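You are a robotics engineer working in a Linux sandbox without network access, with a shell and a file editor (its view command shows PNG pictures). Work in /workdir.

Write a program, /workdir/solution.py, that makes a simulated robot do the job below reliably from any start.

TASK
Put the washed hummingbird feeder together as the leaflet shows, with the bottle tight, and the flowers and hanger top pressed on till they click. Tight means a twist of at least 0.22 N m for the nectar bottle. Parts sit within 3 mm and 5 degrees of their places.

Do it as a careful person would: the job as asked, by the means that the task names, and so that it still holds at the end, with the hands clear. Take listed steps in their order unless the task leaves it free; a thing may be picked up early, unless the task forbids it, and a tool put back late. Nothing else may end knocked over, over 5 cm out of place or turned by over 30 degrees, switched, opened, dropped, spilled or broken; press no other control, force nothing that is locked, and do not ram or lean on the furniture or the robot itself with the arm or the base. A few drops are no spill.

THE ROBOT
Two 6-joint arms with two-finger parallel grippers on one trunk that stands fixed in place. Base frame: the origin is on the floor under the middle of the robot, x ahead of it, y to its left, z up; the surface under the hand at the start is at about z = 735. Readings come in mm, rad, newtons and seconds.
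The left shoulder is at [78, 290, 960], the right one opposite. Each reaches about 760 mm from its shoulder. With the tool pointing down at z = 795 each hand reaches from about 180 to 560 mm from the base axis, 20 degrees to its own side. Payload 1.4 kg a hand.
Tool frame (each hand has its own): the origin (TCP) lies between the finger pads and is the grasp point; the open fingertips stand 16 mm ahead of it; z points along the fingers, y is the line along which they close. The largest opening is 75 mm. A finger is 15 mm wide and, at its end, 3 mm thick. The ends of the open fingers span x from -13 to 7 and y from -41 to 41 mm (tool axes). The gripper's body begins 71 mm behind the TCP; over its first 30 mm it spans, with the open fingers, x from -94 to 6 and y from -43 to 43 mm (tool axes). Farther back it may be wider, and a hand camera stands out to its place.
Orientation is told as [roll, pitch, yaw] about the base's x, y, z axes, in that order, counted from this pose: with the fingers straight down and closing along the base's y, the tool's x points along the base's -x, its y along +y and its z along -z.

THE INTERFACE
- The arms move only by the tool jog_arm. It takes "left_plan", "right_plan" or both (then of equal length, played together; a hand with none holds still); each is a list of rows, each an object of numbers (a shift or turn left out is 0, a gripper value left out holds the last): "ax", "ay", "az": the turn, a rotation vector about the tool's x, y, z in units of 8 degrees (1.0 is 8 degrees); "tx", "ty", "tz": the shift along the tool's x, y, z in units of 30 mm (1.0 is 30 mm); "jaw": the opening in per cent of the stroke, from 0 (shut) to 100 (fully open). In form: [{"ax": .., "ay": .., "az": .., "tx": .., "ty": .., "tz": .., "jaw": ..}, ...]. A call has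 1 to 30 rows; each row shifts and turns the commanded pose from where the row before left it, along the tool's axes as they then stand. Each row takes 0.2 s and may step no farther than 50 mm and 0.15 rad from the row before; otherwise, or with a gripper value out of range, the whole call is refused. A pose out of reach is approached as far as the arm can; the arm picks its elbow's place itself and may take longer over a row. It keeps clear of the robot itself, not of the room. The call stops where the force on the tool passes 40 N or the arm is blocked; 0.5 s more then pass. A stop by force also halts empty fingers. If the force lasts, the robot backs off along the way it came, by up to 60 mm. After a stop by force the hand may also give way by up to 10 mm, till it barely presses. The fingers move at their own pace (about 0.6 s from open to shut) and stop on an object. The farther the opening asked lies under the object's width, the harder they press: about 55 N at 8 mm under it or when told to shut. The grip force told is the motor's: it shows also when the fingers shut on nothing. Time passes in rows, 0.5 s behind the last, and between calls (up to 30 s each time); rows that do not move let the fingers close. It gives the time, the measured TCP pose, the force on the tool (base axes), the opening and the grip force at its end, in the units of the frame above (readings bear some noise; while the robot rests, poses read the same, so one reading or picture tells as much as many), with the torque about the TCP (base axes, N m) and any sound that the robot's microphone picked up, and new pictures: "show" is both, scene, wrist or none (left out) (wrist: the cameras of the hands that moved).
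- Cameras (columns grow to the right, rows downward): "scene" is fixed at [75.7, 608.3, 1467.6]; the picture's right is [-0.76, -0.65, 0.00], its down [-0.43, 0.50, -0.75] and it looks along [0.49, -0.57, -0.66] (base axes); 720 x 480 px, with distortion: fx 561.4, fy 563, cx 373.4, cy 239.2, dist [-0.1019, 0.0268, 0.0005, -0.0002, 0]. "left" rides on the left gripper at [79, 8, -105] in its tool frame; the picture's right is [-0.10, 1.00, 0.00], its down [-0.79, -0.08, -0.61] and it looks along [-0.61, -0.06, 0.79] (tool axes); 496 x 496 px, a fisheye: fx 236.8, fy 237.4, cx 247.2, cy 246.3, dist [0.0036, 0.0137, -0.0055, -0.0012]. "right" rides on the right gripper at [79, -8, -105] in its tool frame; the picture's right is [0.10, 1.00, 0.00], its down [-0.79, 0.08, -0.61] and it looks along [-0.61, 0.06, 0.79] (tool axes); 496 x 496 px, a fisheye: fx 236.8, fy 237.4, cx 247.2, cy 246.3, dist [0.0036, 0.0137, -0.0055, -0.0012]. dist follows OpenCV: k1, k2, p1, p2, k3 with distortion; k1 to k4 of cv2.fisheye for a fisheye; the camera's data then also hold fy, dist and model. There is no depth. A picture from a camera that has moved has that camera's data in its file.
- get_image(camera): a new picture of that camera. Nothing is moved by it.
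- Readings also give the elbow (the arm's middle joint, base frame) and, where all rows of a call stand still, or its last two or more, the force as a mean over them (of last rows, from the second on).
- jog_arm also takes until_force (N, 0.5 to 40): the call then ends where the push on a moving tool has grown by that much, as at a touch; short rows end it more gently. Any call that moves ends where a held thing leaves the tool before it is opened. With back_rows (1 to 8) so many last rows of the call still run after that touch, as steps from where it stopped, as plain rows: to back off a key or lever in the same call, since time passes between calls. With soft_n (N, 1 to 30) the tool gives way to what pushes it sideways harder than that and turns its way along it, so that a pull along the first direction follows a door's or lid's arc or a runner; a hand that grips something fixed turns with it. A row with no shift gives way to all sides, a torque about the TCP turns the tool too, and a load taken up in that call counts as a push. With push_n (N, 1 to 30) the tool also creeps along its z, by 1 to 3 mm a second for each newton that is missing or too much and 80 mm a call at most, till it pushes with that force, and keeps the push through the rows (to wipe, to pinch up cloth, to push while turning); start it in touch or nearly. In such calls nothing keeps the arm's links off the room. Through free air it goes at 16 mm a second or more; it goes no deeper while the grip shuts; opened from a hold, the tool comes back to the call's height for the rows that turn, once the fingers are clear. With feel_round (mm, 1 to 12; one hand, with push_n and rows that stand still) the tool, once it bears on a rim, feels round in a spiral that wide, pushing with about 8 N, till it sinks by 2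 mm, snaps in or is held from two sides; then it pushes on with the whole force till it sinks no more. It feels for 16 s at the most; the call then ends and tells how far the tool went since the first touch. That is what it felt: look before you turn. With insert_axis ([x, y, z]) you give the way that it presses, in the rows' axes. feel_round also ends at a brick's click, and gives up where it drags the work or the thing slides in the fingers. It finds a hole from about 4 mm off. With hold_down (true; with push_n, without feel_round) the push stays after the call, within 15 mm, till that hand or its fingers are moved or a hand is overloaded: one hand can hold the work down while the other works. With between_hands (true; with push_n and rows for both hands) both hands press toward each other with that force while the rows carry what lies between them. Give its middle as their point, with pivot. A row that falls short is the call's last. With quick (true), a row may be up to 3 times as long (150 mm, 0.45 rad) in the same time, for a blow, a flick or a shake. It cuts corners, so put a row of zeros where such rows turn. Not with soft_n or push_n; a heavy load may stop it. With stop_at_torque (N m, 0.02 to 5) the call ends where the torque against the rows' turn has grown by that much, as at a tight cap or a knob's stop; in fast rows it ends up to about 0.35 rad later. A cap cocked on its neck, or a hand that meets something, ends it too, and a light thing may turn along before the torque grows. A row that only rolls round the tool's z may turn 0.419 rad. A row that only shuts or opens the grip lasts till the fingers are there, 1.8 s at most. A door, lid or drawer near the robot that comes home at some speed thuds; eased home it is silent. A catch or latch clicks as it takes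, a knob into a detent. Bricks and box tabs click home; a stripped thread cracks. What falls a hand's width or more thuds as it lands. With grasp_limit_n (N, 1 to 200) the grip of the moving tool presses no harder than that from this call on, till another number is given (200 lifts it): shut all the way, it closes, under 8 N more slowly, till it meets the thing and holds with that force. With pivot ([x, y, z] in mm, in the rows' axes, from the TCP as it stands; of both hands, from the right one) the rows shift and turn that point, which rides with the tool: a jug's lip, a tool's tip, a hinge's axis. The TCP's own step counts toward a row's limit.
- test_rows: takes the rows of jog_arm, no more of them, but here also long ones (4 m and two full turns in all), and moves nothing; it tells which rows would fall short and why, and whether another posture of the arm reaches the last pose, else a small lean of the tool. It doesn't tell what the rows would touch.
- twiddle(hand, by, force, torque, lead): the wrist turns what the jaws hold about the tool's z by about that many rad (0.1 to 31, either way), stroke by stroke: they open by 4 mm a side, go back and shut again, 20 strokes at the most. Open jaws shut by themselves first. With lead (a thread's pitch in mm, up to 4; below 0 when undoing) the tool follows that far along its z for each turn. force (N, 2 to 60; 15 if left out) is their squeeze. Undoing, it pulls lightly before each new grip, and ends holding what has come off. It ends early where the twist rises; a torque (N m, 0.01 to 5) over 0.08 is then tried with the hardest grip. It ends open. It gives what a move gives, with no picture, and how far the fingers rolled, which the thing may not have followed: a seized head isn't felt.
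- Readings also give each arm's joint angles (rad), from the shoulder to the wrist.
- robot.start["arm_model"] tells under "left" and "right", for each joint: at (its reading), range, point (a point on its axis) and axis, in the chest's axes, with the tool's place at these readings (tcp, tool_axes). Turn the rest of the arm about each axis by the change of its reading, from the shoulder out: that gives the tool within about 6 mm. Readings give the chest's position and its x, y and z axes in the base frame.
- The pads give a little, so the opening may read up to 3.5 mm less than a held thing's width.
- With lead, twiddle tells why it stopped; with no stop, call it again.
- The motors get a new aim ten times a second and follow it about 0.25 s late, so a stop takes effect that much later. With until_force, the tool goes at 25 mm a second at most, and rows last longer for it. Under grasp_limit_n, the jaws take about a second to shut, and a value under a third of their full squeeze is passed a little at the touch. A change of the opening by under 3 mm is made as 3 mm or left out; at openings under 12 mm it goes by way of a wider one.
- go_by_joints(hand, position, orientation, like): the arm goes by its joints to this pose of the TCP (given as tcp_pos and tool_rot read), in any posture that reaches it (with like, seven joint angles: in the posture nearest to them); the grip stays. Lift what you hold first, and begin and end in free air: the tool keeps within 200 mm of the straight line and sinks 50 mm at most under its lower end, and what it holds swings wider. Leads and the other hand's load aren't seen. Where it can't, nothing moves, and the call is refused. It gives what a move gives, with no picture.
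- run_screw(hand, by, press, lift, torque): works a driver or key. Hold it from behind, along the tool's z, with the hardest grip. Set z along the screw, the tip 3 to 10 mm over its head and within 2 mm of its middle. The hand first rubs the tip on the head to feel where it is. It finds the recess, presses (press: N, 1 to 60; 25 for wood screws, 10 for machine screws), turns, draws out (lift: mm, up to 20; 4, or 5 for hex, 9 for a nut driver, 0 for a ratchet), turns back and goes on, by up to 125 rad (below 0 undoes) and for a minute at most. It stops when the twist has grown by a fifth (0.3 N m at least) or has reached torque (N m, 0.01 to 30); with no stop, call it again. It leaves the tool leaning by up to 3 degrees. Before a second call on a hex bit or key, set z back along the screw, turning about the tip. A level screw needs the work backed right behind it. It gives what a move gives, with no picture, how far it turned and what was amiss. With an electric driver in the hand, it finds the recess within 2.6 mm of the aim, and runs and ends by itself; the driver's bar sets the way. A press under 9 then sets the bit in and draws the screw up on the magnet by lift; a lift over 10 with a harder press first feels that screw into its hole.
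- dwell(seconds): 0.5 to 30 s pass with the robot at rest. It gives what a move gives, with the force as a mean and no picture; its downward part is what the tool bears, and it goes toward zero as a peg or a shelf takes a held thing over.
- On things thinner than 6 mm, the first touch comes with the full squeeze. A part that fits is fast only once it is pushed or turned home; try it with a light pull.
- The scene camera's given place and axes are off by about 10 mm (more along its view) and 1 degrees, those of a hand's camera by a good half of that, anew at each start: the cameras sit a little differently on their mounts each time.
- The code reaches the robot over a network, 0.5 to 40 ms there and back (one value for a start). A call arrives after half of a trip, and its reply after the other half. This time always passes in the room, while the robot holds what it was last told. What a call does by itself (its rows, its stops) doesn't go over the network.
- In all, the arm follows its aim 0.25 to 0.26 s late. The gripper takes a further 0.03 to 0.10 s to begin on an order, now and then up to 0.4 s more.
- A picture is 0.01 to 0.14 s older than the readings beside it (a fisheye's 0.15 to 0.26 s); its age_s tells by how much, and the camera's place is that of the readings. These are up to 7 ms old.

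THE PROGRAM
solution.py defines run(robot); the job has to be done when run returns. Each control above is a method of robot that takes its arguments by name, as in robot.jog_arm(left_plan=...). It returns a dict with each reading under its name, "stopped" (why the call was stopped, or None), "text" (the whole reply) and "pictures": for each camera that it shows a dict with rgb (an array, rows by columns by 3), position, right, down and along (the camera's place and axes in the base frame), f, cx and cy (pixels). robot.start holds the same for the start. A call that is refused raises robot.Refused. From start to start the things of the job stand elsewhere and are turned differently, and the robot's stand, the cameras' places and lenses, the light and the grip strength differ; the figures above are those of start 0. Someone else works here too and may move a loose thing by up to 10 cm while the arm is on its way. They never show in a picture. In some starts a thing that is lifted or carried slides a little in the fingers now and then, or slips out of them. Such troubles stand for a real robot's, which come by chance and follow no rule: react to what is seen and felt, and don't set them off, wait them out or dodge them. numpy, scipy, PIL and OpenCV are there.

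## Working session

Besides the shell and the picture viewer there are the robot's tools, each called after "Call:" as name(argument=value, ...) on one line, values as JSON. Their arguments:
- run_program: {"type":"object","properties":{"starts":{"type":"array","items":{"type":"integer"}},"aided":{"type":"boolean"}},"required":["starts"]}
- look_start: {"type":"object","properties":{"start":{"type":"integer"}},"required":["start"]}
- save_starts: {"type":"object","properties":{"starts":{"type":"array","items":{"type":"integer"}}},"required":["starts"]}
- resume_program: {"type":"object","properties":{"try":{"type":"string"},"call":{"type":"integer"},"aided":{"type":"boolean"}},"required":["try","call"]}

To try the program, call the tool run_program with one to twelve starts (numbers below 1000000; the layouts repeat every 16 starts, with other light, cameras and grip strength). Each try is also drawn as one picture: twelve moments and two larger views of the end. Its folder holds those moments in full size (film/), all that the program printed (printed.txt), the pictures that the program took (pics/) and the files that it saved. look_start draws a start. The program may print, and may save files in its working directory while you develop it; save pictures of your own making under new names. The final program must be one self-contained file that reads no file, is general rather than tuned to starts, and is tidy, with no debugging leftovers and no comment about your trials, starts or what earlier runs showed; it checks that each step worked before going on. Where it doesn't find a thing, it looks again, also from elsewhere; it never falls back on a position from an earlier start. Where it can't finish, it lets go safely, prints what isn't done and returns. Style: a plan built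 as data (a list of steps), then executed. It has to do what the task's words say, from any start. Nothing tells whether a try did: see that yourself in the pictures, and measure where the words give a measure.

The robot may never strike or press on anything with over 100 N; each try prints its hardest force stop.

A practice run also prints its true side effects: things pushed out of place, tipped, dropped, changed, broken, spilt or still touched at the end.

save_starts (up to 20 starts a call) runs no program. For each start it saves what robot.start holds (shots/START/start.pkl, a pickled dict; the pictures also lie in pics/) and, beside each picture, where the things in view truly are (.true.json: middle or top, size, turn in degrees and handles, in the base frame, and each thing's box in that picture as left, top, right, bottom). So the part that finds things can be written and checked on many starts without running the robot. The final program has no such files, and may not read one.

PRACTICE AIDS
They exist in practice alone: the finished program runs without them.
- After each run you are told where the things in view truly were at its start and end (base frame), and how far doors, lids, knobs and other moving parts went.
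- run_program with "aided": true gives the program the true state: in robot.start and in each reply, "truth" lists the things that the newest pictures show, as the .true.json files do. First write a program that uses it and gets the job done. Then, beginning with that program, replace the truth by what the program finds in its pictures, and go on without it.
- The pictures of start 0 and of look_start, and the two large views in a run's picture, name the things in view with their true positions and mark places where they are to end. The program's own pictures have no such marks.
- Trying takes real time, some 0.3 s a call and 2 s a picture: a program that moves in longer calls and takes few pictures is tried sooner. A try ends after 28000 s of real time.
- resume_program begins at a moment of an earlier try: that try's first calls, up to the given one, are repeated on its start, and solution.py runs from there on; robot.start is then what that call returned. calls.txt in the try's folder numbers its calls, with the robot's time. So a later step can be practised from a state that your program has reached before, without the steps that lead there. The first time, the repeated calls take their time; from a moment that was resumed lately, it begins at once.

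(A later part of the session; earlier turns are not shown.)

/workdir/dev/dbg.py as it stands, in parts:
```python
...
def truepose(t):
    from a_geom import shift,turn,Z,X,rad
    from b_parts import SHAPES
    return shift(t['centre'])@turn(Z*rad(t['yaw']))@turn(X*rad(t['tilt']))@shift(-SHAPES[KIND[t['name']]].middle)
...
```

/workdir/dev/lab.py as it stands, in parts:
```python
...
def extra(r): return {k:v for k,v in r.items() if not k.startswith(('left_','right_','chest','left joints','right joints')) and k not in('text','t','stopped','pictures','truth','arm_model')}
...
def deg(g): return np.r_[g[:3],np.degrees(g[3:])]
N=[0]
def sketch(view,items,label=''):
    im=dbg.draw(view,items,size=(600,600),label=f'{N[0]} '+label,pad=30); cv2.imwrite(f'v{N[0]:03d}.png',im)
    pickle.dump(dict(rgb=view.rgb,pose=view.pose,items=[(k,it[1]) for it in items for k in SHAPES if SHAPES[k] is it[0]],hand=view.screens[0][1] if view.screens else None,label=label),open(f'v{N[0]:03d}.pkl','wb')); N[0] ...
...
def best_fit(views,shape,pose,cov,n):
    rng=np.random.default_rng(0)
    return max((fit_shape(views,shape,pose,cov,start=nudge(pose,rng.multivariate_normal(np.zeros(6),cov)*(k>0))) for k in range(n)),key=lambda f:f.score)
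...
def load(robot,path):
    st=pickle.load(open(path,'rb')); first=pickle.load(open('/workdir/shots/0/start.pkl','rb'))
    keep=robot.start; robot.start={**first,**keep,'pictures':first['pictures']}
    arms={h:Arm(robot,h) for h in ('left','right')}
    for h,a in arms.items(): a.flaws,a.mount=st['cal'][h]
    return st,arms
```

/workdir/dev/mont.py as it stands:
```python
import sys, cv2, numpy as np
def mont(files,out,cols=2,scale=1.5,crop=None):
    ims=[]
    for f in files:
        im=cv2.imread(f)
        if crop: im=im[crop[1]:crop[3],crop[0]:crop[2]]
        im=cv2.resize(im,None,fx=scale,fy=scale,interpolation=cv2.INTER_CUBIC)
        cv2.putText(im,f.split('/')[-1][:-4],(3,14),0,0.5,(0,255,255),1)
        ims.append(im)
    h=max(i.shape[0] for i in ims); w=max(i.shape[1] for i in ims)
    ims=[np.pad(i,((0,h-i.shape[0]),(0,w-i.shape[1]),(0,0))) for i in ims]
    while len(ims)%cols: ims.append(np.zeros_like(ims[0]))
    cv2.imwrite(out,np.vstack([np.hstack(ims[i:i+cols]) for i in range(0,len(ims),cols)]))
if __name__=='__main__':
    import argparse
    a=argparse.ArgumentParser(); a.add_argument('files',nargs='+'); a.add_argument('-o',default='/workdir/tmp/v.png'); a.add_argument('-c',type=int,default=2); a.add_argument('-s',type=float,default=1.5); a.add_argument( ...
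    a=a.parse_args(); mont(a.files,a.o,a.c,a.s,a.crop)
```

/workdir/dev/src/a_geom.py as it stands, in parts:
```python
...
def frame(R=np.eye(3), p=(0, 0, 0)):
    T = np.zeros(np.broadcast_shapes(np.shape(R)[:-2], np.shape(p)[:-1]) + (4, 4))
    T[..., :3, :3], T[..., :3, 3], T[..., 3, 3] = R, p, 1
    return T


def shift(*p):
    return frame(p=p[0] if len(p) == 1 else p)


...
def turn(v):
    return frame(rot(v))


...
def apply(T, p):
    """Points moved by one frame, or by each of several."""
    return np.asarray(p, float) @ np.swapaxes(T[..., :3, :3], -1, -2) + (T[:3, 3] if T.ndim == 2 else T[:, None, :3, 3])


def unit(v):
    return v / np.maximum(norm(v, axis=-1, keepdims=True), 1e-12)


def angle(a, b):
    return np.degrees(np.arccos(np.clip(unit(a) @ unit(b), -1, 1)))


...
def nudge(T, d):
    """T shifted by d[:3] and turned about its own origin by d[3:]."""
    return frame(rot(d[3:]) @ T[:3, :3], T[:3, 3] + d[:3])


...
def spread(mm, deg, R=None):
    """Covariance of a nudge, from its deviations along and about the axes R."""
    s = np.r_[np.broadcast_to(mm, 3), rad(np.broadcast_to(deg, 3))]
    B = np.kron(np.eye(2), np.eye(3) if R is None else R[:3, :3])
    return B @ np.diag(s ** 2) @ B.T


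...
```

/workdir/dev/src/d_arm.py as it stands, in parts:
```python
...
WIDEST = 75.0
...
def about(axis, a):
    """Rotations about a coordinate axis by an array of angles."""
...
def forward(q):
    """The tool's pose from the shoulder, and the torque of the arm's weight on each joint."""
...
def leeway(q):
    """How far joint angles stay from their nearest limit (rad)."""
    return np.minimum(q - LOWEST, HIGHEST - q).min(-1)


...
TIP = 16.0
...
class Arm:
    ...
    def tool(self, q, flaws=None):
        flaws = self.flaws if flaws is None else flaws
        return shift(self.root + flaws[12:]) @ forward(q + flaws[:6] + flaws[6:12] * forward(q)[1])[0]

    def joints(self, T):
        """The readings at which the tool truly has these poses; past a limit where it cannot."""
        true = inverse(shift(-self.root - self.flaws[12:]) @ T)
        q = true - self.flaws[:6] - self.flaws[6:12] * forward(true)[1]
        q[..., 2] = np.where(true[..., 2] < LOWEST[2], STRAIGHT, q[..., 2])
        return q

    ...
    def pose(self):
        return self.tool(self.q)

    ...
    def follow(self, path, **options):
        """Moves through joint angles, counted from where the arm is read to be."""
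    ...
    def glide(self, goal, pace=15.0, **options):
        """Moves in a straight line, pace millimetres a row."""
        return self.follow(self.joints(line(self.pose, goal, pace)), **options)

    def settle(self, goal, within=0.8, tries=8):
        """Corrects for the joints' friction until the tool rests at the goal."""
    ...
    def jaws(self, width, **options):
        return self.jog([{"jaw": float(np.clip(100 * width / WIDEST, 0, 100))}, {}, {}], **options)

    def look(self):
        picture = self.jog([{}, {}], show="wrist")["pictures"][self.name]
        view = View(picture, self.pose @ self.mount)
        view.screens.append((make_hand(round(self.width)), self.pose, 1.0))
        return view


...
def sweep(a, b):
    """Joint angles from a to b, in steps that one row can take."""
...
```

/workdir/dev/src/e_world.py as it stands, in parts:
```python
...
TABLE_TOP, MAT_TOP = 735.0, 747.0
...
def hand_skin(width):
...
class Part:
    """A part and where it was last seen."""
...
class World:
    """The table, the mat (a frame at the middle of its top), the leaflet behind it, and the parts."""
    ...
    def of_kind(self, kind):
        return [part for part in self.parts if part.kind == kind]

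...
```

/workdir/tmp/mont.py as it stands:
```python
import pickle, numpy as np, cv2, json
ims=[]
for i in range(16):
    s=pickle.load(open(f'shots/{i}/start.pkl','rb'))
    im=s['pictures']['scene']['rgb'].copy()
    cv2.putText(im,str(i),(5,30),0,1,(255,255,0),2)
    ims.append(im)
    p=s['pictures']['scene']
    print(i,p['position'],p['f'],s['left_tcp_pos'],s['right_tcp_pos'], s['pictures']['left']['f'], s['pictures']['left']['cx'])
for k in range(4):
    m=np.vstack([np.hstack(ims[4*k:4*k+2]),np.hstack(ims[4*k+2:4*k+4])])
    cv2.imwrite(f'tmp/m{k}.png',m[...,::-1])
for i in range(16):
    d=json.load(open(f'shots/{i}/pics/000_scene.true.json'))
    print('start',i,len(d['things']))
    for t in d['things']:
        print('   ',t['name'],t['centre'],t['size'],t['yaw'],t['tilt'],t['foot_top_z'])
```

Call:
resume_program(try="008_start0", call=42)

```text
start 0: the program ran to its end; ended at 275 s after 149 calls; force stops 0; side effects: none; picture: runs/012_start0/film.png
truly, at the start (base frame, mm): nectar dish middle [613.0, -9.0, 773.0], turned 98.0 degrees; feeder cover middle [640.0, 235.0, 758.0], turned -90.0 degrees; perch middle [518.0, 305.0, 754.0], turned 180.0 degrees; perch middle [366.0, 256.0, 742.0], turned -111.0 degrees; perch middle [577.0, 127.0, 754.0], turned -78.0 degrees; perch middle [431.0, 265.0, 754.0], turned -18.0 degrees; perch middle [498.0, 375.0, 747.0], turned -30.0 degrees; perch middle [353.0, -66.0, 742.0], turned 100.0 degrees; feeding flower middle [515.0, -201.0, 755.0], turned -163.0 degrees; feeding flower middle [477.0, -289.0, 755.0], turned 21.0 degrees; feeding flower middle [498.0, -393.0, 743.0], turned 173.0 degrees; feeding flower middle [601.0, -395.0, 743.0], turned 34.0 degrees; feeding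 flower middle [391.0, -262.0, 743.0], turned -143.0 degrees; feeding flower middle [517.0, -337.0, 755.0], turned -179.0 degrees; nectar bottle middle [655.0, -200.0, 814.0], turned -90.0 degrees; hanger top middle [602.0, -273.0, 769.0], turned -9.0 degrees
truly, at the end (base frame, mm): nectar dish middle [614.0, -9.0, 773.0], turned 98.0 degrees; feeder cover middle [641.0, 235.0, 758.0], turned -90.0 degrees; perch middle [519.0, 305.0, 754.0], turned 180.0 degrees; perch middle [366.0, 256.0, 742.0], turned -111.0 degrees; perch middle [578.0, 127.0, 754.0], turned -78.0 degrees; perch middle [432.0, 265.0, 754.0], turned -18.0 degrees; perch middle [498.0, 375.0, 747.0], turned -27.0 degrees; perch middle [353.0, -66.0, 742.0], turned 100.0 degrees; feeding flower middle [516.0, -201.0, 755.0], turned -163.0 degrees; feeding flower middle [478.0, -289.0, 755.0], turned 21.0 degrees; feeding flower middle [498.0, -393.0, 743.0], turned 173.0 degrees; feeding flower middle [601.0, -395.0, 743.0], turned 34.0 degrees; feeding flower middle [391.0, -262.0, 743.0], turned -144.0 degrees; feeding flower middle [518.0, -337.0, 755.0], turned -179.0 degrees; nectar bottle middle [656.0, -200.0, 814.0], turned -90.0 degrees; hanger top middle [603.0, -273.0, 769.0], turned -9.0 degrees
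10 0 kp 44.3 b 0.09 res 0.122 range 0.003
10 1 kp 63.1 b 0.31 res 0.473 range 0.011
10 2 kp 46.4 b 0.02 res 0.270 range 0.007
10 3 kp 12.2 b 0.10 res 0.171 range 0.016
10 4 kp 2.1 b -0.02 res 0.061 range 0.010
10 5 kp 3.5 b -0.01 res 0.026 range 0.005
30 0 kp 49.6 b 0.13 res 0.142 range 0.004
30 1 kp 75.4 b 0.32 res 0.647 range 0.018
30 2 kp 31.2 b 0.49 res 0.198 range 0.007
30 3 kp 10.7 b -0.15 res 0.194 range 0.028
30 4 kp 3.3 b -0.04 res 0.097 range 0.012
30 5 kp 6.3 b 0.03 res 0.034 range 0.006
15 0 kp 63.1 b 0.34 res 0.108 range 0.005
15 1 kp 58.0 b 1.11 res 0.641 range 0.013
15 2 kp 34.7 b 0.47 res 0.224 range 0.008
15 3 kp 12.1 b -0.10 res 0.187 range 0.022
15 4 kp 7.4 b 0.07 res 0.097 range 0.012
15 5 kp 5.5 b 0.06 res 0.039 range 0.005
```

```bash
cd /workdir
cat > dev/src/f_plan.py <<'E'
from e_world import *  # dev
# ---------------------------------------------------------------------------
# Choosing grips and ways
# ---------------------------------------------------------------------------

# Where a part can be pinched: height of the middle, width, closing axes (None: any level one),
# how far the fingertips may pass the middle, and the cost of that pinch.
Pinch = namedtuple("Pinch", "height width axes depths cost")
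PINCHES = {
    "dish": [Pinch(42, 21.8, None, (10, 14), 0)],
    "perch": [Pinch(8.5, 15.8, [Y], (3, 4.5, 6), 0), Pinch(9.5, 15.8, [X], (2, 3.5), 1.5), Pinch(7.5, 15, [Z], (3, 6), 1)],
    "cover": [Pinch(17, 38.2, None, (2, 3.5, 5), 0)],
    "flower": [Pinch(14, 28.3, None, (3, 5, 7), 0), Pinch(5, 17.8, None, (1.5, 3, 4.5), 0.5)],
    "bottle": [Pinch(100, 54, None, (10, 16), 0), Pinch(75, 54, None, (10, 16), 0.2)],
    "hanger": [Pinch(4, 54, None, (0.5, 1.5, 2.5), 0)],
}
Grips = namedtuple("Grips", "poses widths costs")
Choice = namedtuple("Choice", "cost arm grip width goal")
SLACK = 14  # how much wider than a part the fingers open
LIFT = 30.0


def grips(part):
    """Tool poses in the part's frame."""
    up = part.pose[2, :3]
    first = np.arctan2(up[1], up[0]) + np.pi / 2
    rows = []
    for pinch in PINCHES[part.kind]:
        axes = about(2, first + rad(np.arange(0, 180, 15))) @ X if pinch.axes is None else np.array(pinch.axes)
        for y, depth in itertools.product([*axes, *-axes], pinch.depths):
            z = -Z if abs(y[2]) < 0.5 else X
            R = np.c_[np.cross(y, z), y, z] @ about(1, rad(np.arange(0, 360, 5)))
            R = R[R[:, :, 2] @ up < 0.35]
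            at = np.array([1 - 0.5 * depth, 0, TIP - depth])
            cost = pinch.cost + 0.6 * (max(pinch.depths) - depth) / max(pinch.depths)
            rows += [(T, pinch.width, cost) for T in frame(R, Z * pinch.height - R @ at)]
    return Grips(*map(np.array, zip(*rows)))


def strain(arm, poses):
    """What it costs the arm to be near its limits; infinite beyond them."""
    q = arm.joints(poses)
    free = leeway(q)
    cost = 12 * np.maximum(0.35 - free, 0) + 3 * np.maximum(1.0 - q[..., 2], 0) ** 2 + 0.3 * q[..., 4] ** 2 + 0.05 * q[..., 5] ** 2
    return np.where(free > 0.03, cost, np.inf)


def backed(poses, by=LIFT):
    """Where a hand comes from to reach these poses."""
    return shift(by * unit(Z - poses[..., :3, 2])) @ poses


def squeeze(room):
    """What it costs to have little room; infinite with none."""
    return np.where(room > 1.2, 0.25 * np.maximum(4 - room, 0) + 0.03 * np.maximum(12 - room, 0), np.inf)


def hand_room(world, poses, widths, ignore=()):
    room = np.zeros(len(poses))
    for width in np.unique(widths):
        for some in np.array_split(np.flatnonzero(widths == width), len(poses) // 100 + 1):
            room[some] = world.room(poses[some], hand_skin(int(min(width, WIDEST))), ignore, most=12)
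    return room


def pick_costs(world, arm, part, options):
    poses = part.pose @ options.poses
    cost = options.costs + strain(arm, poses) + 0.3 * strain(arm, backed(poses))
    low = apply(poses, hand_skin(40)[::12])[..., 2].min(1) < TABLE_TOP - 5
    cost[low] = np.inf
    for way, slack in ((0, SLACK), (0, 5), (12, SLACK)):
        k = np.flatnonzero(cost < np.inf)
        room = hand_room(world, backed(poses[k], way), options.widths[k] + slack)
        cost[k] += squeeze(room) if (way, slack) == (0, SLACK) else np.where(room > 0.5, 0, np.inf)
    return cost


def choose(world, arms, part, goals, extra):
    """The best arm and grip to take the part to one of the goal poses.

    extra(goal index, tool poses) is what else a pair of goal and grip costs."""
    options = grips(part)
    best = Choice(np.inf, None, None, None, None)
    for arm in arms:
        cost = pick_costs(world, arm, part, options)
        usable = np.flatnonzero(cost < np.inf)
        n, k = (a.ravel() for a in np.meshgrid(np.arange(len(goals)), usable))
        poses = goals[n] @ options.poses[k]
        total = cost[k] + extra(n, poses) + strain(arm, poses) + 0.3 * strain(arm, shift(Z * LIFT) @ poses)
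        order = np.argsort(total)
        for first in range(0, len(order), 60):
            some = order[first:first + 60]
            some = some[total[some] < best.cost]
            if not len(some):
                break
            total[some] += squeeze(hand_room(world, poses[some], options.widths[k[some]] + SLACK, [part]))
            j = some[np.argmin(total[some])]
            if total[j] < best.cost:
                best = Choice(total[j], arm, options.poses[k[j]], options.widths[k[j]], goals[n[j]])
    return best


def route(world, arm, goal):
    """Joint angles that take the hand, and what it holds, to the goal clear of everything."""
    start, end = arm.pose, arm.joints(goal)
    points, ignore = hand_skin(round(arm.width)), []
    if arm.held:
        points, ignore = np.vstack([points, apply(inv(start) @ arm.held.pose, arm.held.skin)]), [arm.held]
    ends = world.room(np.array([start, goal]), points, ignore)
    best, most = None, -np.inf
    for rise, pull in ((0, 0), (30, 0), (30, 20), (70, 10), (70, 50), (130, 30), (130, 90), (190, 120)):
        stops = [arm.joints(shift(Z * rise + pull * unit((arm.root - T[:3, 3]) * [1, 1, 0])) @ T) for T in (start, goal) if rise]
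        stops = [arm.q, *(q for q in stops if leeway(q) > 0.03), end]
        path = np.vstack([sweep(a, b) for a, b in zip(stops, stops[1:])])
        poses = arm.tool(np.vstack([(np.vstack([arm.q, path[:-1]]) + path) / 2, path]))
        far = [norm(gap(T, poses) * [1, 1, 1, 100, 100, 100], axis=1) for T in (start, goal)]
        need = np.minimum(np.minimum(ends[0] + 0.2 * far[0], ends[1] + 0.2 * far[1]) - 3, 20)
        spare = (world.room(poses, points, ignore) - need).min()
        if spare > most:
            best, most = path, spare
        if spare > 0:
            break
    return best if most > -8 else None
E
cat >> dev/lab.py <<'E'
from f_plan import *
def true_world(st,yc):
    w=World(); w.mat=shift(567,yc,747)
    w.parts=[Part(dbg.KIND[t['name']],dbg.truepose(t)) for t in st['truth'] if t['name'] in dbg.KIND]
    return w
def describe(c):
    if c.arm is None: return 'none'
    T=c.goal@c.grip; return f'{c.cost:.2f} {c.arm.name} w{c.width} goal {c.goal[:3,3]} lean {angle(T[:3,2],-Z):.0f} q {c.arm.joints(T)} grip {c.grip[:3,3]}'
E
cat > tmp/t3.py <<'E'
import sys; sys.path[:0]=['/workdir/dev']
from lab import *
import time
class R: pass
r=R(); r.start=pickle.load(open('shots/0/start.pkl','rb'))
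st,arms=load(r,'runs/008_start0/state.pkl'); w=true_world(st,-10); print(len(hand_skin(30)))
dish=w.of_kind('dish')[0]; t=time.time()
goals=np.array([shift(490,20,747)@turn(Z*rad(a)) for a in range(0,360,60)])
c=choose(w,arms.values(),dish,goals,lambda n,T:0); print(describe(c),time.time()-t); dish.pose=c.goal
for p in w.of_kind('perch'):
    t=time.time(); goals=np.array([dish.pose@turn(Z*rad(a))@shift(80,0,3) for a in range(0,360,60)])
    c=choose(w,arms.values(),p,goals,lambda n,T:0); print(p.pose[:3,3],describe(c),time.time()-t)
    if c.arm: t=time.time(); print(len(route(w,c.arm,backed(p.pose@c.grip))),time.time()-t)
p=w.of_kind('cover')[0]; t=time.time(); goals=np.array([dish.pose@turn(Z*rad(a))@shift(0,0,19) for a in range(0,360,60)])
c=choose(w,arms.values(),p,goals,lambda n,T:0); print(p.pose[:3,3],describe(c),time.time()-t); p.pose=c.goal; cover=p
for p in w.of_kind('flower'):
    t=time.time(); goals=np.array([cover.pose@turn(Z*rad(a))@shift(47,0,10)@turn(Z*rad(b)) for a in range(0,360,60) for b in range(0,360,30)])
    c=choose(w,arms.values(),p,goals,lambda n,T:0); print(p.pose[:3,3],describe(c),time.time()-t)
E
python tmp/t3.py
```

```text
965
0.17 right w21.8 goal [490.  20. 747.] lean 50 q [ 0.61  0.75  1.86 -0.36 -0.14 -0.13] grip [-1.39  5.21 38.69] 0.8157358169555664
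[530.55 305.   746.65] 1.30 left w15.8 goal [450.    89.28 750.  ] lean 30 q [-0.41  0.7   1.81  0.25  0.3   0.56] grip [ 6.93  0.   19.51] 0.2595796585083008
10 0.059357404708862305
[370.5  267.72 734.65] 1.55 left w15.8 goal [450.    89.28 750.  ] lean 30 q [-0.41  0.7   1.81  0.25  0.3   0.56] grip [ 6.93  0.   19.51] 0.2523622512817383
11 0.015620946884155273
[574.39 139.28 746.65] none 0.19111418724060059
[419.06 268.88 746.65] 3.71 left w15.8 goal [530.    89.28 750.  ] lean 15 q [-0.42  1.29  0.6   1.27 -0.28 -1.48] grip [-3.85  0.   20.93] 0.20616912841796875
8 0.012372732162475586
[488.39 383.45 740.09] 3.91 left w15.8 goal [530.    89.28 750.  ] lean 15 q [-0.42  1.29  0.6   1.27 -0.28 -1.48] grip [-3.85  0.   20.93] 0.1273486614227295
11 0.015756845474243164
[355.18 -78.36 734.65] 1.35 left w15.8 goal [450.    89.28 750.  ] lean 30 q [-0.41  0.7   1.81  0.25  0.3   0.56] grip [ 6.93  0.   19.51] 0.3117690086364746
12 0.01904749870300293
[640. 235. 747.] 1.19 left w38.2 goal [490.  20. 766.] lean 35 q [-0.57  0.76  1.62  0.19 -0.03 -0.05] grip [-0.   -8.03 28.47] 0.43160152435302734
[ 515.58 -200.82  746.85] 0.39 right w28.3 goal [466.5 -20.7 776. ] lean 10 q [0.61 1.   1.04 0.9  0.01 0.06] grip [ 4.02 -0.   22.43] 3.6656925678253174
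[ 476.43 -289.22  746.85] 0.39 right w28.3 goal [466.5 -20.7 776. ] lean 10 q [0.61 1.   1.04 0.9  0.01 0.06] grip [-3.49  2.01 22.43] 3.5279736518859863
[ 498.6  -393.07  734.85] 0.45 right w28.3 goal [466.5 -20.7 776. ] lean 10 q [0.61 1.   1.04 0.9  0.01 0.06] grip [ 2.01 -3.49 22.43] 2.367706537246704
[ 600.5  -395.34  734.85] 0.47 right w28.3 goal [466.5 -20.7 776. ] lean 20 q [0.61 0.82 1.4  0.54 0.02 0.06] grip [-4.7   2.71 21.6 ] 1.4552083015441895
[ 391.48 -261.63  734.85] 1.11 right w28.3 goal [466.5 -20.7 776. ] lean 15 q [0.61 0.9  1.24 0.72 0.02 0.06] grip [ 4.11 -2.37 22.05] 1.3873202800750732
[ 517.61 -336.99  746.85] 0.39 right w28.3 goal [466.5 -20.7 776. ] lean 10 q [0.61 1.   1.04 0.9  0.01 0.06] grip [ 4.02 -0.   22.43] 3.1560020446777344
```

```bash
cd /workdir && cat >> dev/lab.py <<'E'
STIFF=np.array([80,80,80,10,10,10.])
def jac(q):
    T=forward(q)[0]; return (gap(T,forward(q+1e-5*np.eye(6))[0])/1e-5).T*np.r_[[1e-3]*3,[1]*3][:,None]
def travel(w,arm,T):
    path=route(w,arm,T); assert path is not None
    arm.follow(path); arm.settle(T,2,3)
    if arm.held: arm.held.pose=arm.pose@arm.inhand
def observe(w,arm,part,cov,view=None,n=3,label=''):
    v=view or arm.look(); base=v.screens[:1]
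    v.screens=base+[(p.shape,p.pose,0.5) for p in w.parts if p is not part and norm(p.middle-part.middle)<200]
    F=best_fit([v],part.shape,part.pose,cov,n); print('   see',part.kind,label,round(F.score,2),F.count,deg(gap(part.pose,F.pose)))
    sketch(v,[(part.shape,F.pose)],part.kind+' '+label); v.screens=base
    if F.score>.3: part.pose=F.pose
    return v
def take(w,c,part,**kw):
    arm=c.arm; arm.jaws(min(75,c.width+SLACK)); travel(w,arm,backed(part.pose@c.grip))
    observe(w,arm,part,spread((4,4,4),(1,1,5)),n=5,label='before')
    G=part.pose@c.grip; arm.glide(backed(G,6)); arm.settle(backed(G,6),1.5,3); arm.glide(G,4); ok=arm.settle(G,.9)
    print('   at grasp',ok,deg(gap(G,arm.pose)),arm.force)
    arm.jaws(0,**kw); print('   closed',arm.width,arm.reply[arm.name+'_grip_force'],deg(gap(G,arm.pose)),arm.force)
    arm.held=part; arm.inhand=inv(c.grip)
def in_hand(w,arm,view=None):
    part=arm.held; part.pose=arm.pose@arm.inhand
    v=observe(w,arm,part,spread((1.5,.5,1.5),(1,3,1),arm.pose),view,label='held'); arm.inhand=inv(arm.pose)@part.pose; return v
def release(arm,width):
    arm.held.pose=arm.pose@arm.inhand; arm.held=None; arm.jaws(min(75,width)); arm.glide(backed(arm.pose),8)
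def save(w,arms,st):
    pickle.dump(dict(cal={h:(a.flaws,a.mount) for h,a in arms.items()},truth=st['truth'],world=w,held={h:(a.held,getattr(a,'inhand',None)) for h,a in arms.items()}),open('state.pkl','wb'))
def restore(robot,run):
    st,arms=load(robot,f'/workdir/runs/{run}/state.pkl'); w=st['world']
    for p in w.parts: p.shape=SHAPES[p.kind]
    for h,a in arms.items(): a.held,a.inhand=st['held'][h]
    return st,arms,w
E
cat > solution.py <<'E'
import sys; sys.path.insert(0,'/workdir/dev')
from lab import *
def run(robot):
    st,arms=load(robot,'/workdir/runs/008_start0/state.pkl'); w=true_world(st,-10); dish=w.of_kind('dish')[0]
    goals=np.array([shift(492,10,747)@turn(Z*rad(a+25)) for a in range(0,360,60)])
    c=choose(w,[arms['left']],dish,goals,lambda n,T:0.03*np.degrees(np.arccos(-T[:,2,2]))); print(describe(c)); a=c.arm
    take(w,c,dish); a.glide(shift(0,0,25)@a.pose,5); in_hand(w,a)
    G=c.goal@inv(a.inhand); travel(w,a,shift(0,0,25)@G); in_hand(w,a); G=c.goal@inv(a.inhand)
    a.settle(shift(0,0,6)@G); a.glide(shift(0,0,-4)@G,2); print('down',deg(gap(G,a.pose)),a.force); release(a,45)
    observe(w,a,dish,spread(3,(1,1,3)),label='after')
    p=w.of_kind('perch')[0]; goals=np.array([dish.pose@turn(Z*rad(k))@shift(80,0,3) for k in range(0,360,60)])
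    c=choose(w,[a],p,goals,lambda n,T:0); print(describe(c)); seat=inv(dish.pose)@c.goal
    take(w,c,p); a.glide(shift(0,0,30)@a.pose,8); in_hand(w,a)
    travel(w,a,shift(0,0,35)@c.goal@inv(a.inhand)); v=in_hand(w,a); observe(w,a,dish,spread(3,(.5,.5,2)),v)
    st['truth']=seat; save(w,arms,st)
E
```

```text
(no output)
```

Call:
resume_program(try="008_start0", call=42)

```text
start 0: the program ran to its end; ended at 139 s after 47 calls; force stops 0; side effects: feeder perch0 is still touched; picture: runs/013_start0/film.png
truly, at the start (base frame, mm): nectar dish middle [613.0, -9.0, 773.0], turned 98.0 degrees; feeder cover middle [640.0, 235.0, 758.0], turned -90.0 degrees; perch middle [518.0, 305.0, 754.0], turned 180.0 degrees; perch middle [366.0, 256.0, 742.0], turned -111.0 degrees; perch middle [577.0, 127.0, 754.0], turned -78.0 degrees; perch middle [431.0, 265.0, 754.0], turned -18.0 degrees; perch middle [498.0, 375.0, 747.0], turned -30.0 degrees; perch middle [353.0, -66.0, 742.0], turned 100.0 degrees; feeding flower middle [515.0, -201.0, 755.0], turned -163.0 degrees; feeding flower middle [477.0, -289.0, 755.0], turned 21.0 degrees; feeding flower middle [498.0, -393.0, 743.0], turned 173.0 degrees; feeding flower middle [601.0, -395.0, 743.0], turned 34.0 degrees; feeding flower middle [391.0, -262.0, 743.0], turned -143.0 degrees; feeding flower middle [517.0, -337.0, 755.0], turned -179.0 degrees; nectar bottle middle [655.0, -200.0, 814.0], turned -90.0 degrees; hanger top middle [602.0, -273.0, 769.0], turned -9.0 degrees
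truly, at the end (base frame, mm): nectar dish middle [493.0, 11.0, 773.0], turned 84.0 degrees; feeder cover middle [640.0, 235.0, 758.0], turned -90.0 degrees; perch middle [418.0, 69.0, 796.0], turned 145.0 degrees; perch middle [366.0, 256.0, 742.0], turned -111.0 degrees; perch middle [577.0, 127.0, 754.0], turned -78.0 degrees; perch middle [431.0, 265.0, 754.0], turned -18.0 degrees; perch middle [498.0, 375.0, 747.0], turned -30.0 degrees; perch middle [353.0, -66.0, 742.0], turned 100.0 degrees; feeding flower middle [515.0, -201.0, 755.0], turned -163.0 degrees; feeding flower middle [477.0, -289.0, 755.0], turned 21.0 degrees; feeding flower middle [498.0, -393.0, 743.0], turned 173.0 degrees; feeding flower middle [601.0, -395.0, 743.0], turned 34.0 degrees; feeding flower middle [391.0, -262.0, 743.0], turned -143.0 degrees; feeding flower middle [517.0, -337.0, 755.0], turned -179.0 degrees; nectar bottle middle [655.0, -200.0, 814.0], turned -90.0 degrees; hanger top middle [602.0, -273.0, 769.0], turned -9.0 degrees
1.52 left w21.8 goal [492.  10. 747.] lean 45 q [-0.57  0.75  1.8  -0.14  0.03  0.01] grip [ 2.83  4.9  39.17]
   see dish before 0.56 400 [ 0.63 -0.19  0.98  0.24  0.14  0.1 ]
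   at grasp True [-0.38 -0.46  0.59  0.1   0.03  0.1 ] [-2.8  2.2  0.8]
   closed 21.1 54.8 [ 0.04 -0.66  1.06  0.14  0.13  0.1 ] [-0.8 -0.1 -0.4]
   see dish held 0.52 400 [-0.16  0.42 -1.24 -0.02 -0.08 -0.13]
   see dish held 0.49 400 [ 0.06  0.07 -0.13  0.16 -0.    0.15]
down [ 1.78 -0.3   1.31 -0.24 -0.04 -0.06] [ 0.  -0.5 -1. ]
   see dish after 0.53 400 [-0.45 -0.24 -0.11  0.26 -0.06 -0.16]
1.25 left w15.8 goal [427.99  55.42 751.12] lean 30 q [-0.56  0.65  1.91  0.1   0.02  0.03] grip [ 6.93  0.   19.51]
   see perch before 0.81 216 [-3.   -0.31 -3.97  0.22  0.64  0.2 ]
   at grasp False [ 1.8   0.66  1.35 -0.07 -0.44  0.15] [-0.7 -0.7  1.7]
   closed 15.1 54.9 [ 2.03 -0.66  1.55 -0.06 -0.44 -0.13] [-0.4 -0.4  3.5]
   see perch held 0.7 179 [-2.01  0.27 -1.02  0.09  0.57 -0.51]
   see perch held 0.72 178 [-0.13  0.26 -0.03  0.18  0.07 -0.25]
   see dish  0.48 400 [-2.   -2.29 -0.32 -0.25  0.13 -0.29]
```

```bash
cd /workdir && python dev/mont.py runs/013_start0/v00[1-7].png runs/013_start0/pics/$(ls runs/013_start0/pics | grep left.png | tail -1) -c 4 -s 0.8
```

```text
(no output)
```

View /workdir/tmp/v.png

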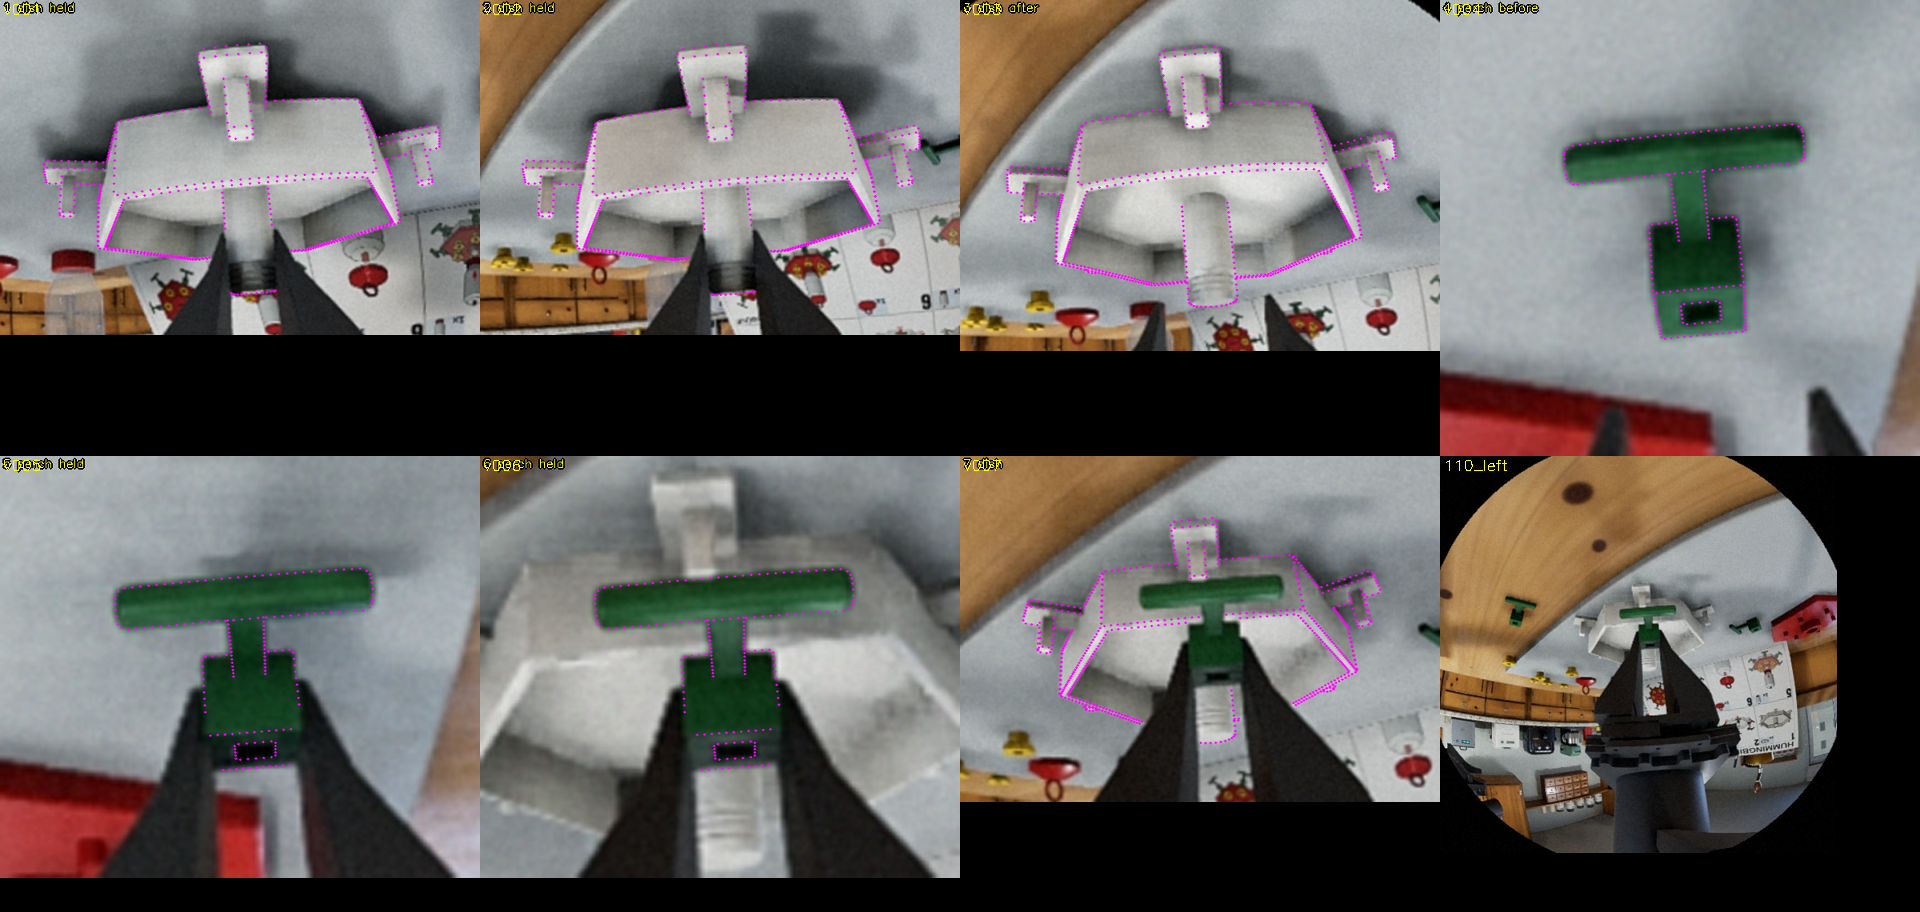

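```bash
cd /workdir && tail -2 runs/013_start0/calls.txt; cat >> dev/lab.py <<'E'
def creep(arm,G,steps,pace=1.5,verbose=True,stall=6):
    """descend along the vertical through G with lateral closed loop; returns height above G"""
    debt=0
    for k in range(steps):
        P=arm.pose; m=gap(P,G); step=np.r_[.8*m[:2],-pace,.6*m[3:]]
        arm.glide(nudge(P,step)); sank=P[2,3]-arm.pose[2,3]; debt+=pace-sank
        if verbose: print('     ',k,deg(gap(G,arm.pose)),arm.force,round(debt,1))
        if debt>stall or arm.pose[2,3]<G[2,3]+1: break
    return arm.pose[2,3]-G[2,3]
E
cat > solution.py <<'E'
import sys; sys.path.insert(0,'/workdir/dev')
from lab import *
def run(robot):
    st,arms,w=restore(robot,'013_start0'); a=arms['left']; seat=st['truth']; dish=w.of_kind('dish')[0]; p=a.held
    def goal(): return dish.pose@seat@inv(a.inhand)
    a.glide(shift(0,0,24)@goal(),4); a.settle(shift(0,0,22)@goal())
    v=in_hand(w,a); observe(w,a,dish,spread(2,(.5,.5,1)),v)
    a.settle(shift(0,0,22)@goal())
    for off in ((0,0),):
        G=shift(*off,0)@goal()
        creep(a,G,25,stall=12)
        v=in_hand(w,a); observe(w,a,dish,spread(2,(.5,.5,1)),v); print('rel',deg(gap(dish.pose@seat,p.pose)))
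E
```

```text
88 137.9 s jog_arm
89 138.8 s jog_arm
```

Call:
resume_program(try="013_start0", call=88)

```text
start 0: the program ran to its end; ended at 152 s after 18 calls; force stops 0; side effects: feeder perch0 is still touched; picture: runs/014_start0/film.png
truly, at the start (base frame, mm): nectar dish middle [613.0, -9.0, 773.0], turned 98.0 degrees; feeder cover middle [640.0, 235.0, 758.0], turned -90.0 degrees; perch middle [518.0, 305.0, 754.0], turned 180.0 degrees; perch middle [366.0, 256.0, 742.0], turned -111.0 degrees; perch middle [577.0, 127.0, 754.0], turned -78.0 degrees; perch middle [431.0, 265.0, 754.0], turned -18.0 degrees; perch middle [498.0, 375.0, 747.0], turned -30.0 degrees; perch middle [353.0, -66.0, 742.0], turned 100.0 degrees; feeding flower middle [515.0, -201.0, 755.0], turned -163.0 degrees; feeding flower middle [477.0, -289.0, 755.0], turned 21.0 degrees; feeding flower middle [498.0, -393.0, 743.0], turned 173.0 degrees; feeding flower middle [601.0, -395.0, 743.0], turned 34.0 degrees; feeding flower middle [391.0, -262.0, 743.0], turned -143.0 degrees; feeding flower middle [517.0, -337.0, 755.0], turned -179.0 degrees; nectar bottle middle [655.0, -200.0, 814.0], turned -90.0 degrees; hanger top middle [602.0, -273.0, 769.0], turned -9.0 degrees
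truly, at the end (base frame, mm): nectar dish middle [489.0, 13.0, 773.0], turned 84.0 degrees; feeder cover middle [640.0, 235.0, 758.0], turned -90.0 degrees; perch middle [415.0, 67.0, 760.0], turned 144.0 degrees; perch middle [366.0, 256.0, 742.0], turned -111.0 degrees; perch middle [577.0, 127.0, 754.0], turned -78.0 degrees; perch middle [431.0, 265.0, 754.0], turned -18.0 degrees; perch middle [498.0, 375.0, 747.0], turned -30.0 degrees; perch middle [353.0, -66.0, 742.0], turned 100.0 degrees; feeding flower middle [515.0, -201.0, 755.0], turned -163.0 degrees; feeding flower middle [477.0, -289.0, 755.0], turned 21.0 degrees; feeding flower middle [498.0, -393.0, 743.0], turned 173.0 degrees; feeding flower middle [601.0, -395.0, 743.0], turned 34.0 degrees; feeding flower middle [391.0, -262.0, 743.0], turned -143.0 degrees; feeding flower middle [517.0, -337.0, 755.0], turned -179.0 degrees; nectar bottle middle [655.0, -200.0, 814.0], turned -90.0 degrees; hanger top middle [602.0, -273.0, 769.0], turned -9.0 degrees
   see perch held 0.7 178 [-0.11  0.11  0.12  0.06  0.09  0.09]
   see dish  0.48 400 [ 0.05 -0.24 -0.04 -0.04 -0.08 -0.07]
      0 [-0.08  0.07 20.59 -0.2   0.11  0.12] [ 1.1 -0.9  0.9] 0.1
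      1 [-0.19 -1.24 19.03 -0.28 -0.11 -0.03] [ 0.6 -0.4  0.5] 0.0
      2 [-0.57  0.15 16.77 -0.1   0.18  0.09] [-0.4  0.2 -0.5] -0.7
      3 [-0.67  0.04 15.37 -0.07  0.23  0.09] [-0.5  0.3  1.5] -0.6
      4 [ 0.73 -0.83 15.71  0.05 -0.18 -0.25] [-0.5  0.   0.3] 1.2
      5 [ 1.29 -1.49 15.12 -0.27 -0.59 -0.28] [ 1.9 -0.3  0.1] 2.1
      6 [ 1.01 -1.61 13.97 -0.2  -0.36 -0.02] [-0.2  0.6  0.8] 2.5
      7 [ 1.4  -0.58 13.48 -0.2  -0.36  0.09] [ 0.2 -0.4  0.8] 3.5
      8 [-0.97  0.73 10.48  0.02  0.17  0.03] [-0.2  1.4  0.6] 2.0
      9 [-1.09  1.22  9.19  0.1   0.12  0.09] [-0.2  0.1 -0.1] 2.2
      10 [-1.75  1.38  4.92  0.32  0.46  0.09] [-1.6 -0.3 -0.1] -0.6
      11 [-0.23  0.74  2.44  0.09  0.46  0.03] [ 0.7  0.5 -0.5] -1.6
      12 [-1.07 -0.12  2.    0.27  0.01 -0.02] [ 1.3 -0.1 -1.4] -0.5
      13 [0.32 1.47 0.6  0.1  0.12 0.26] [-0.3  0.2  0.1] -0.4
   see perch held 0.68 168 [-0.21 -0.88  0.53 -0.03 -0.98  0.41]
   see dish  0.5 400 [-2.5   2.53 -0.05 -0.08 -0.1   0.16]
rel [ 2.72 -1.7   1.35  0.15 -0.76  0.52]
```

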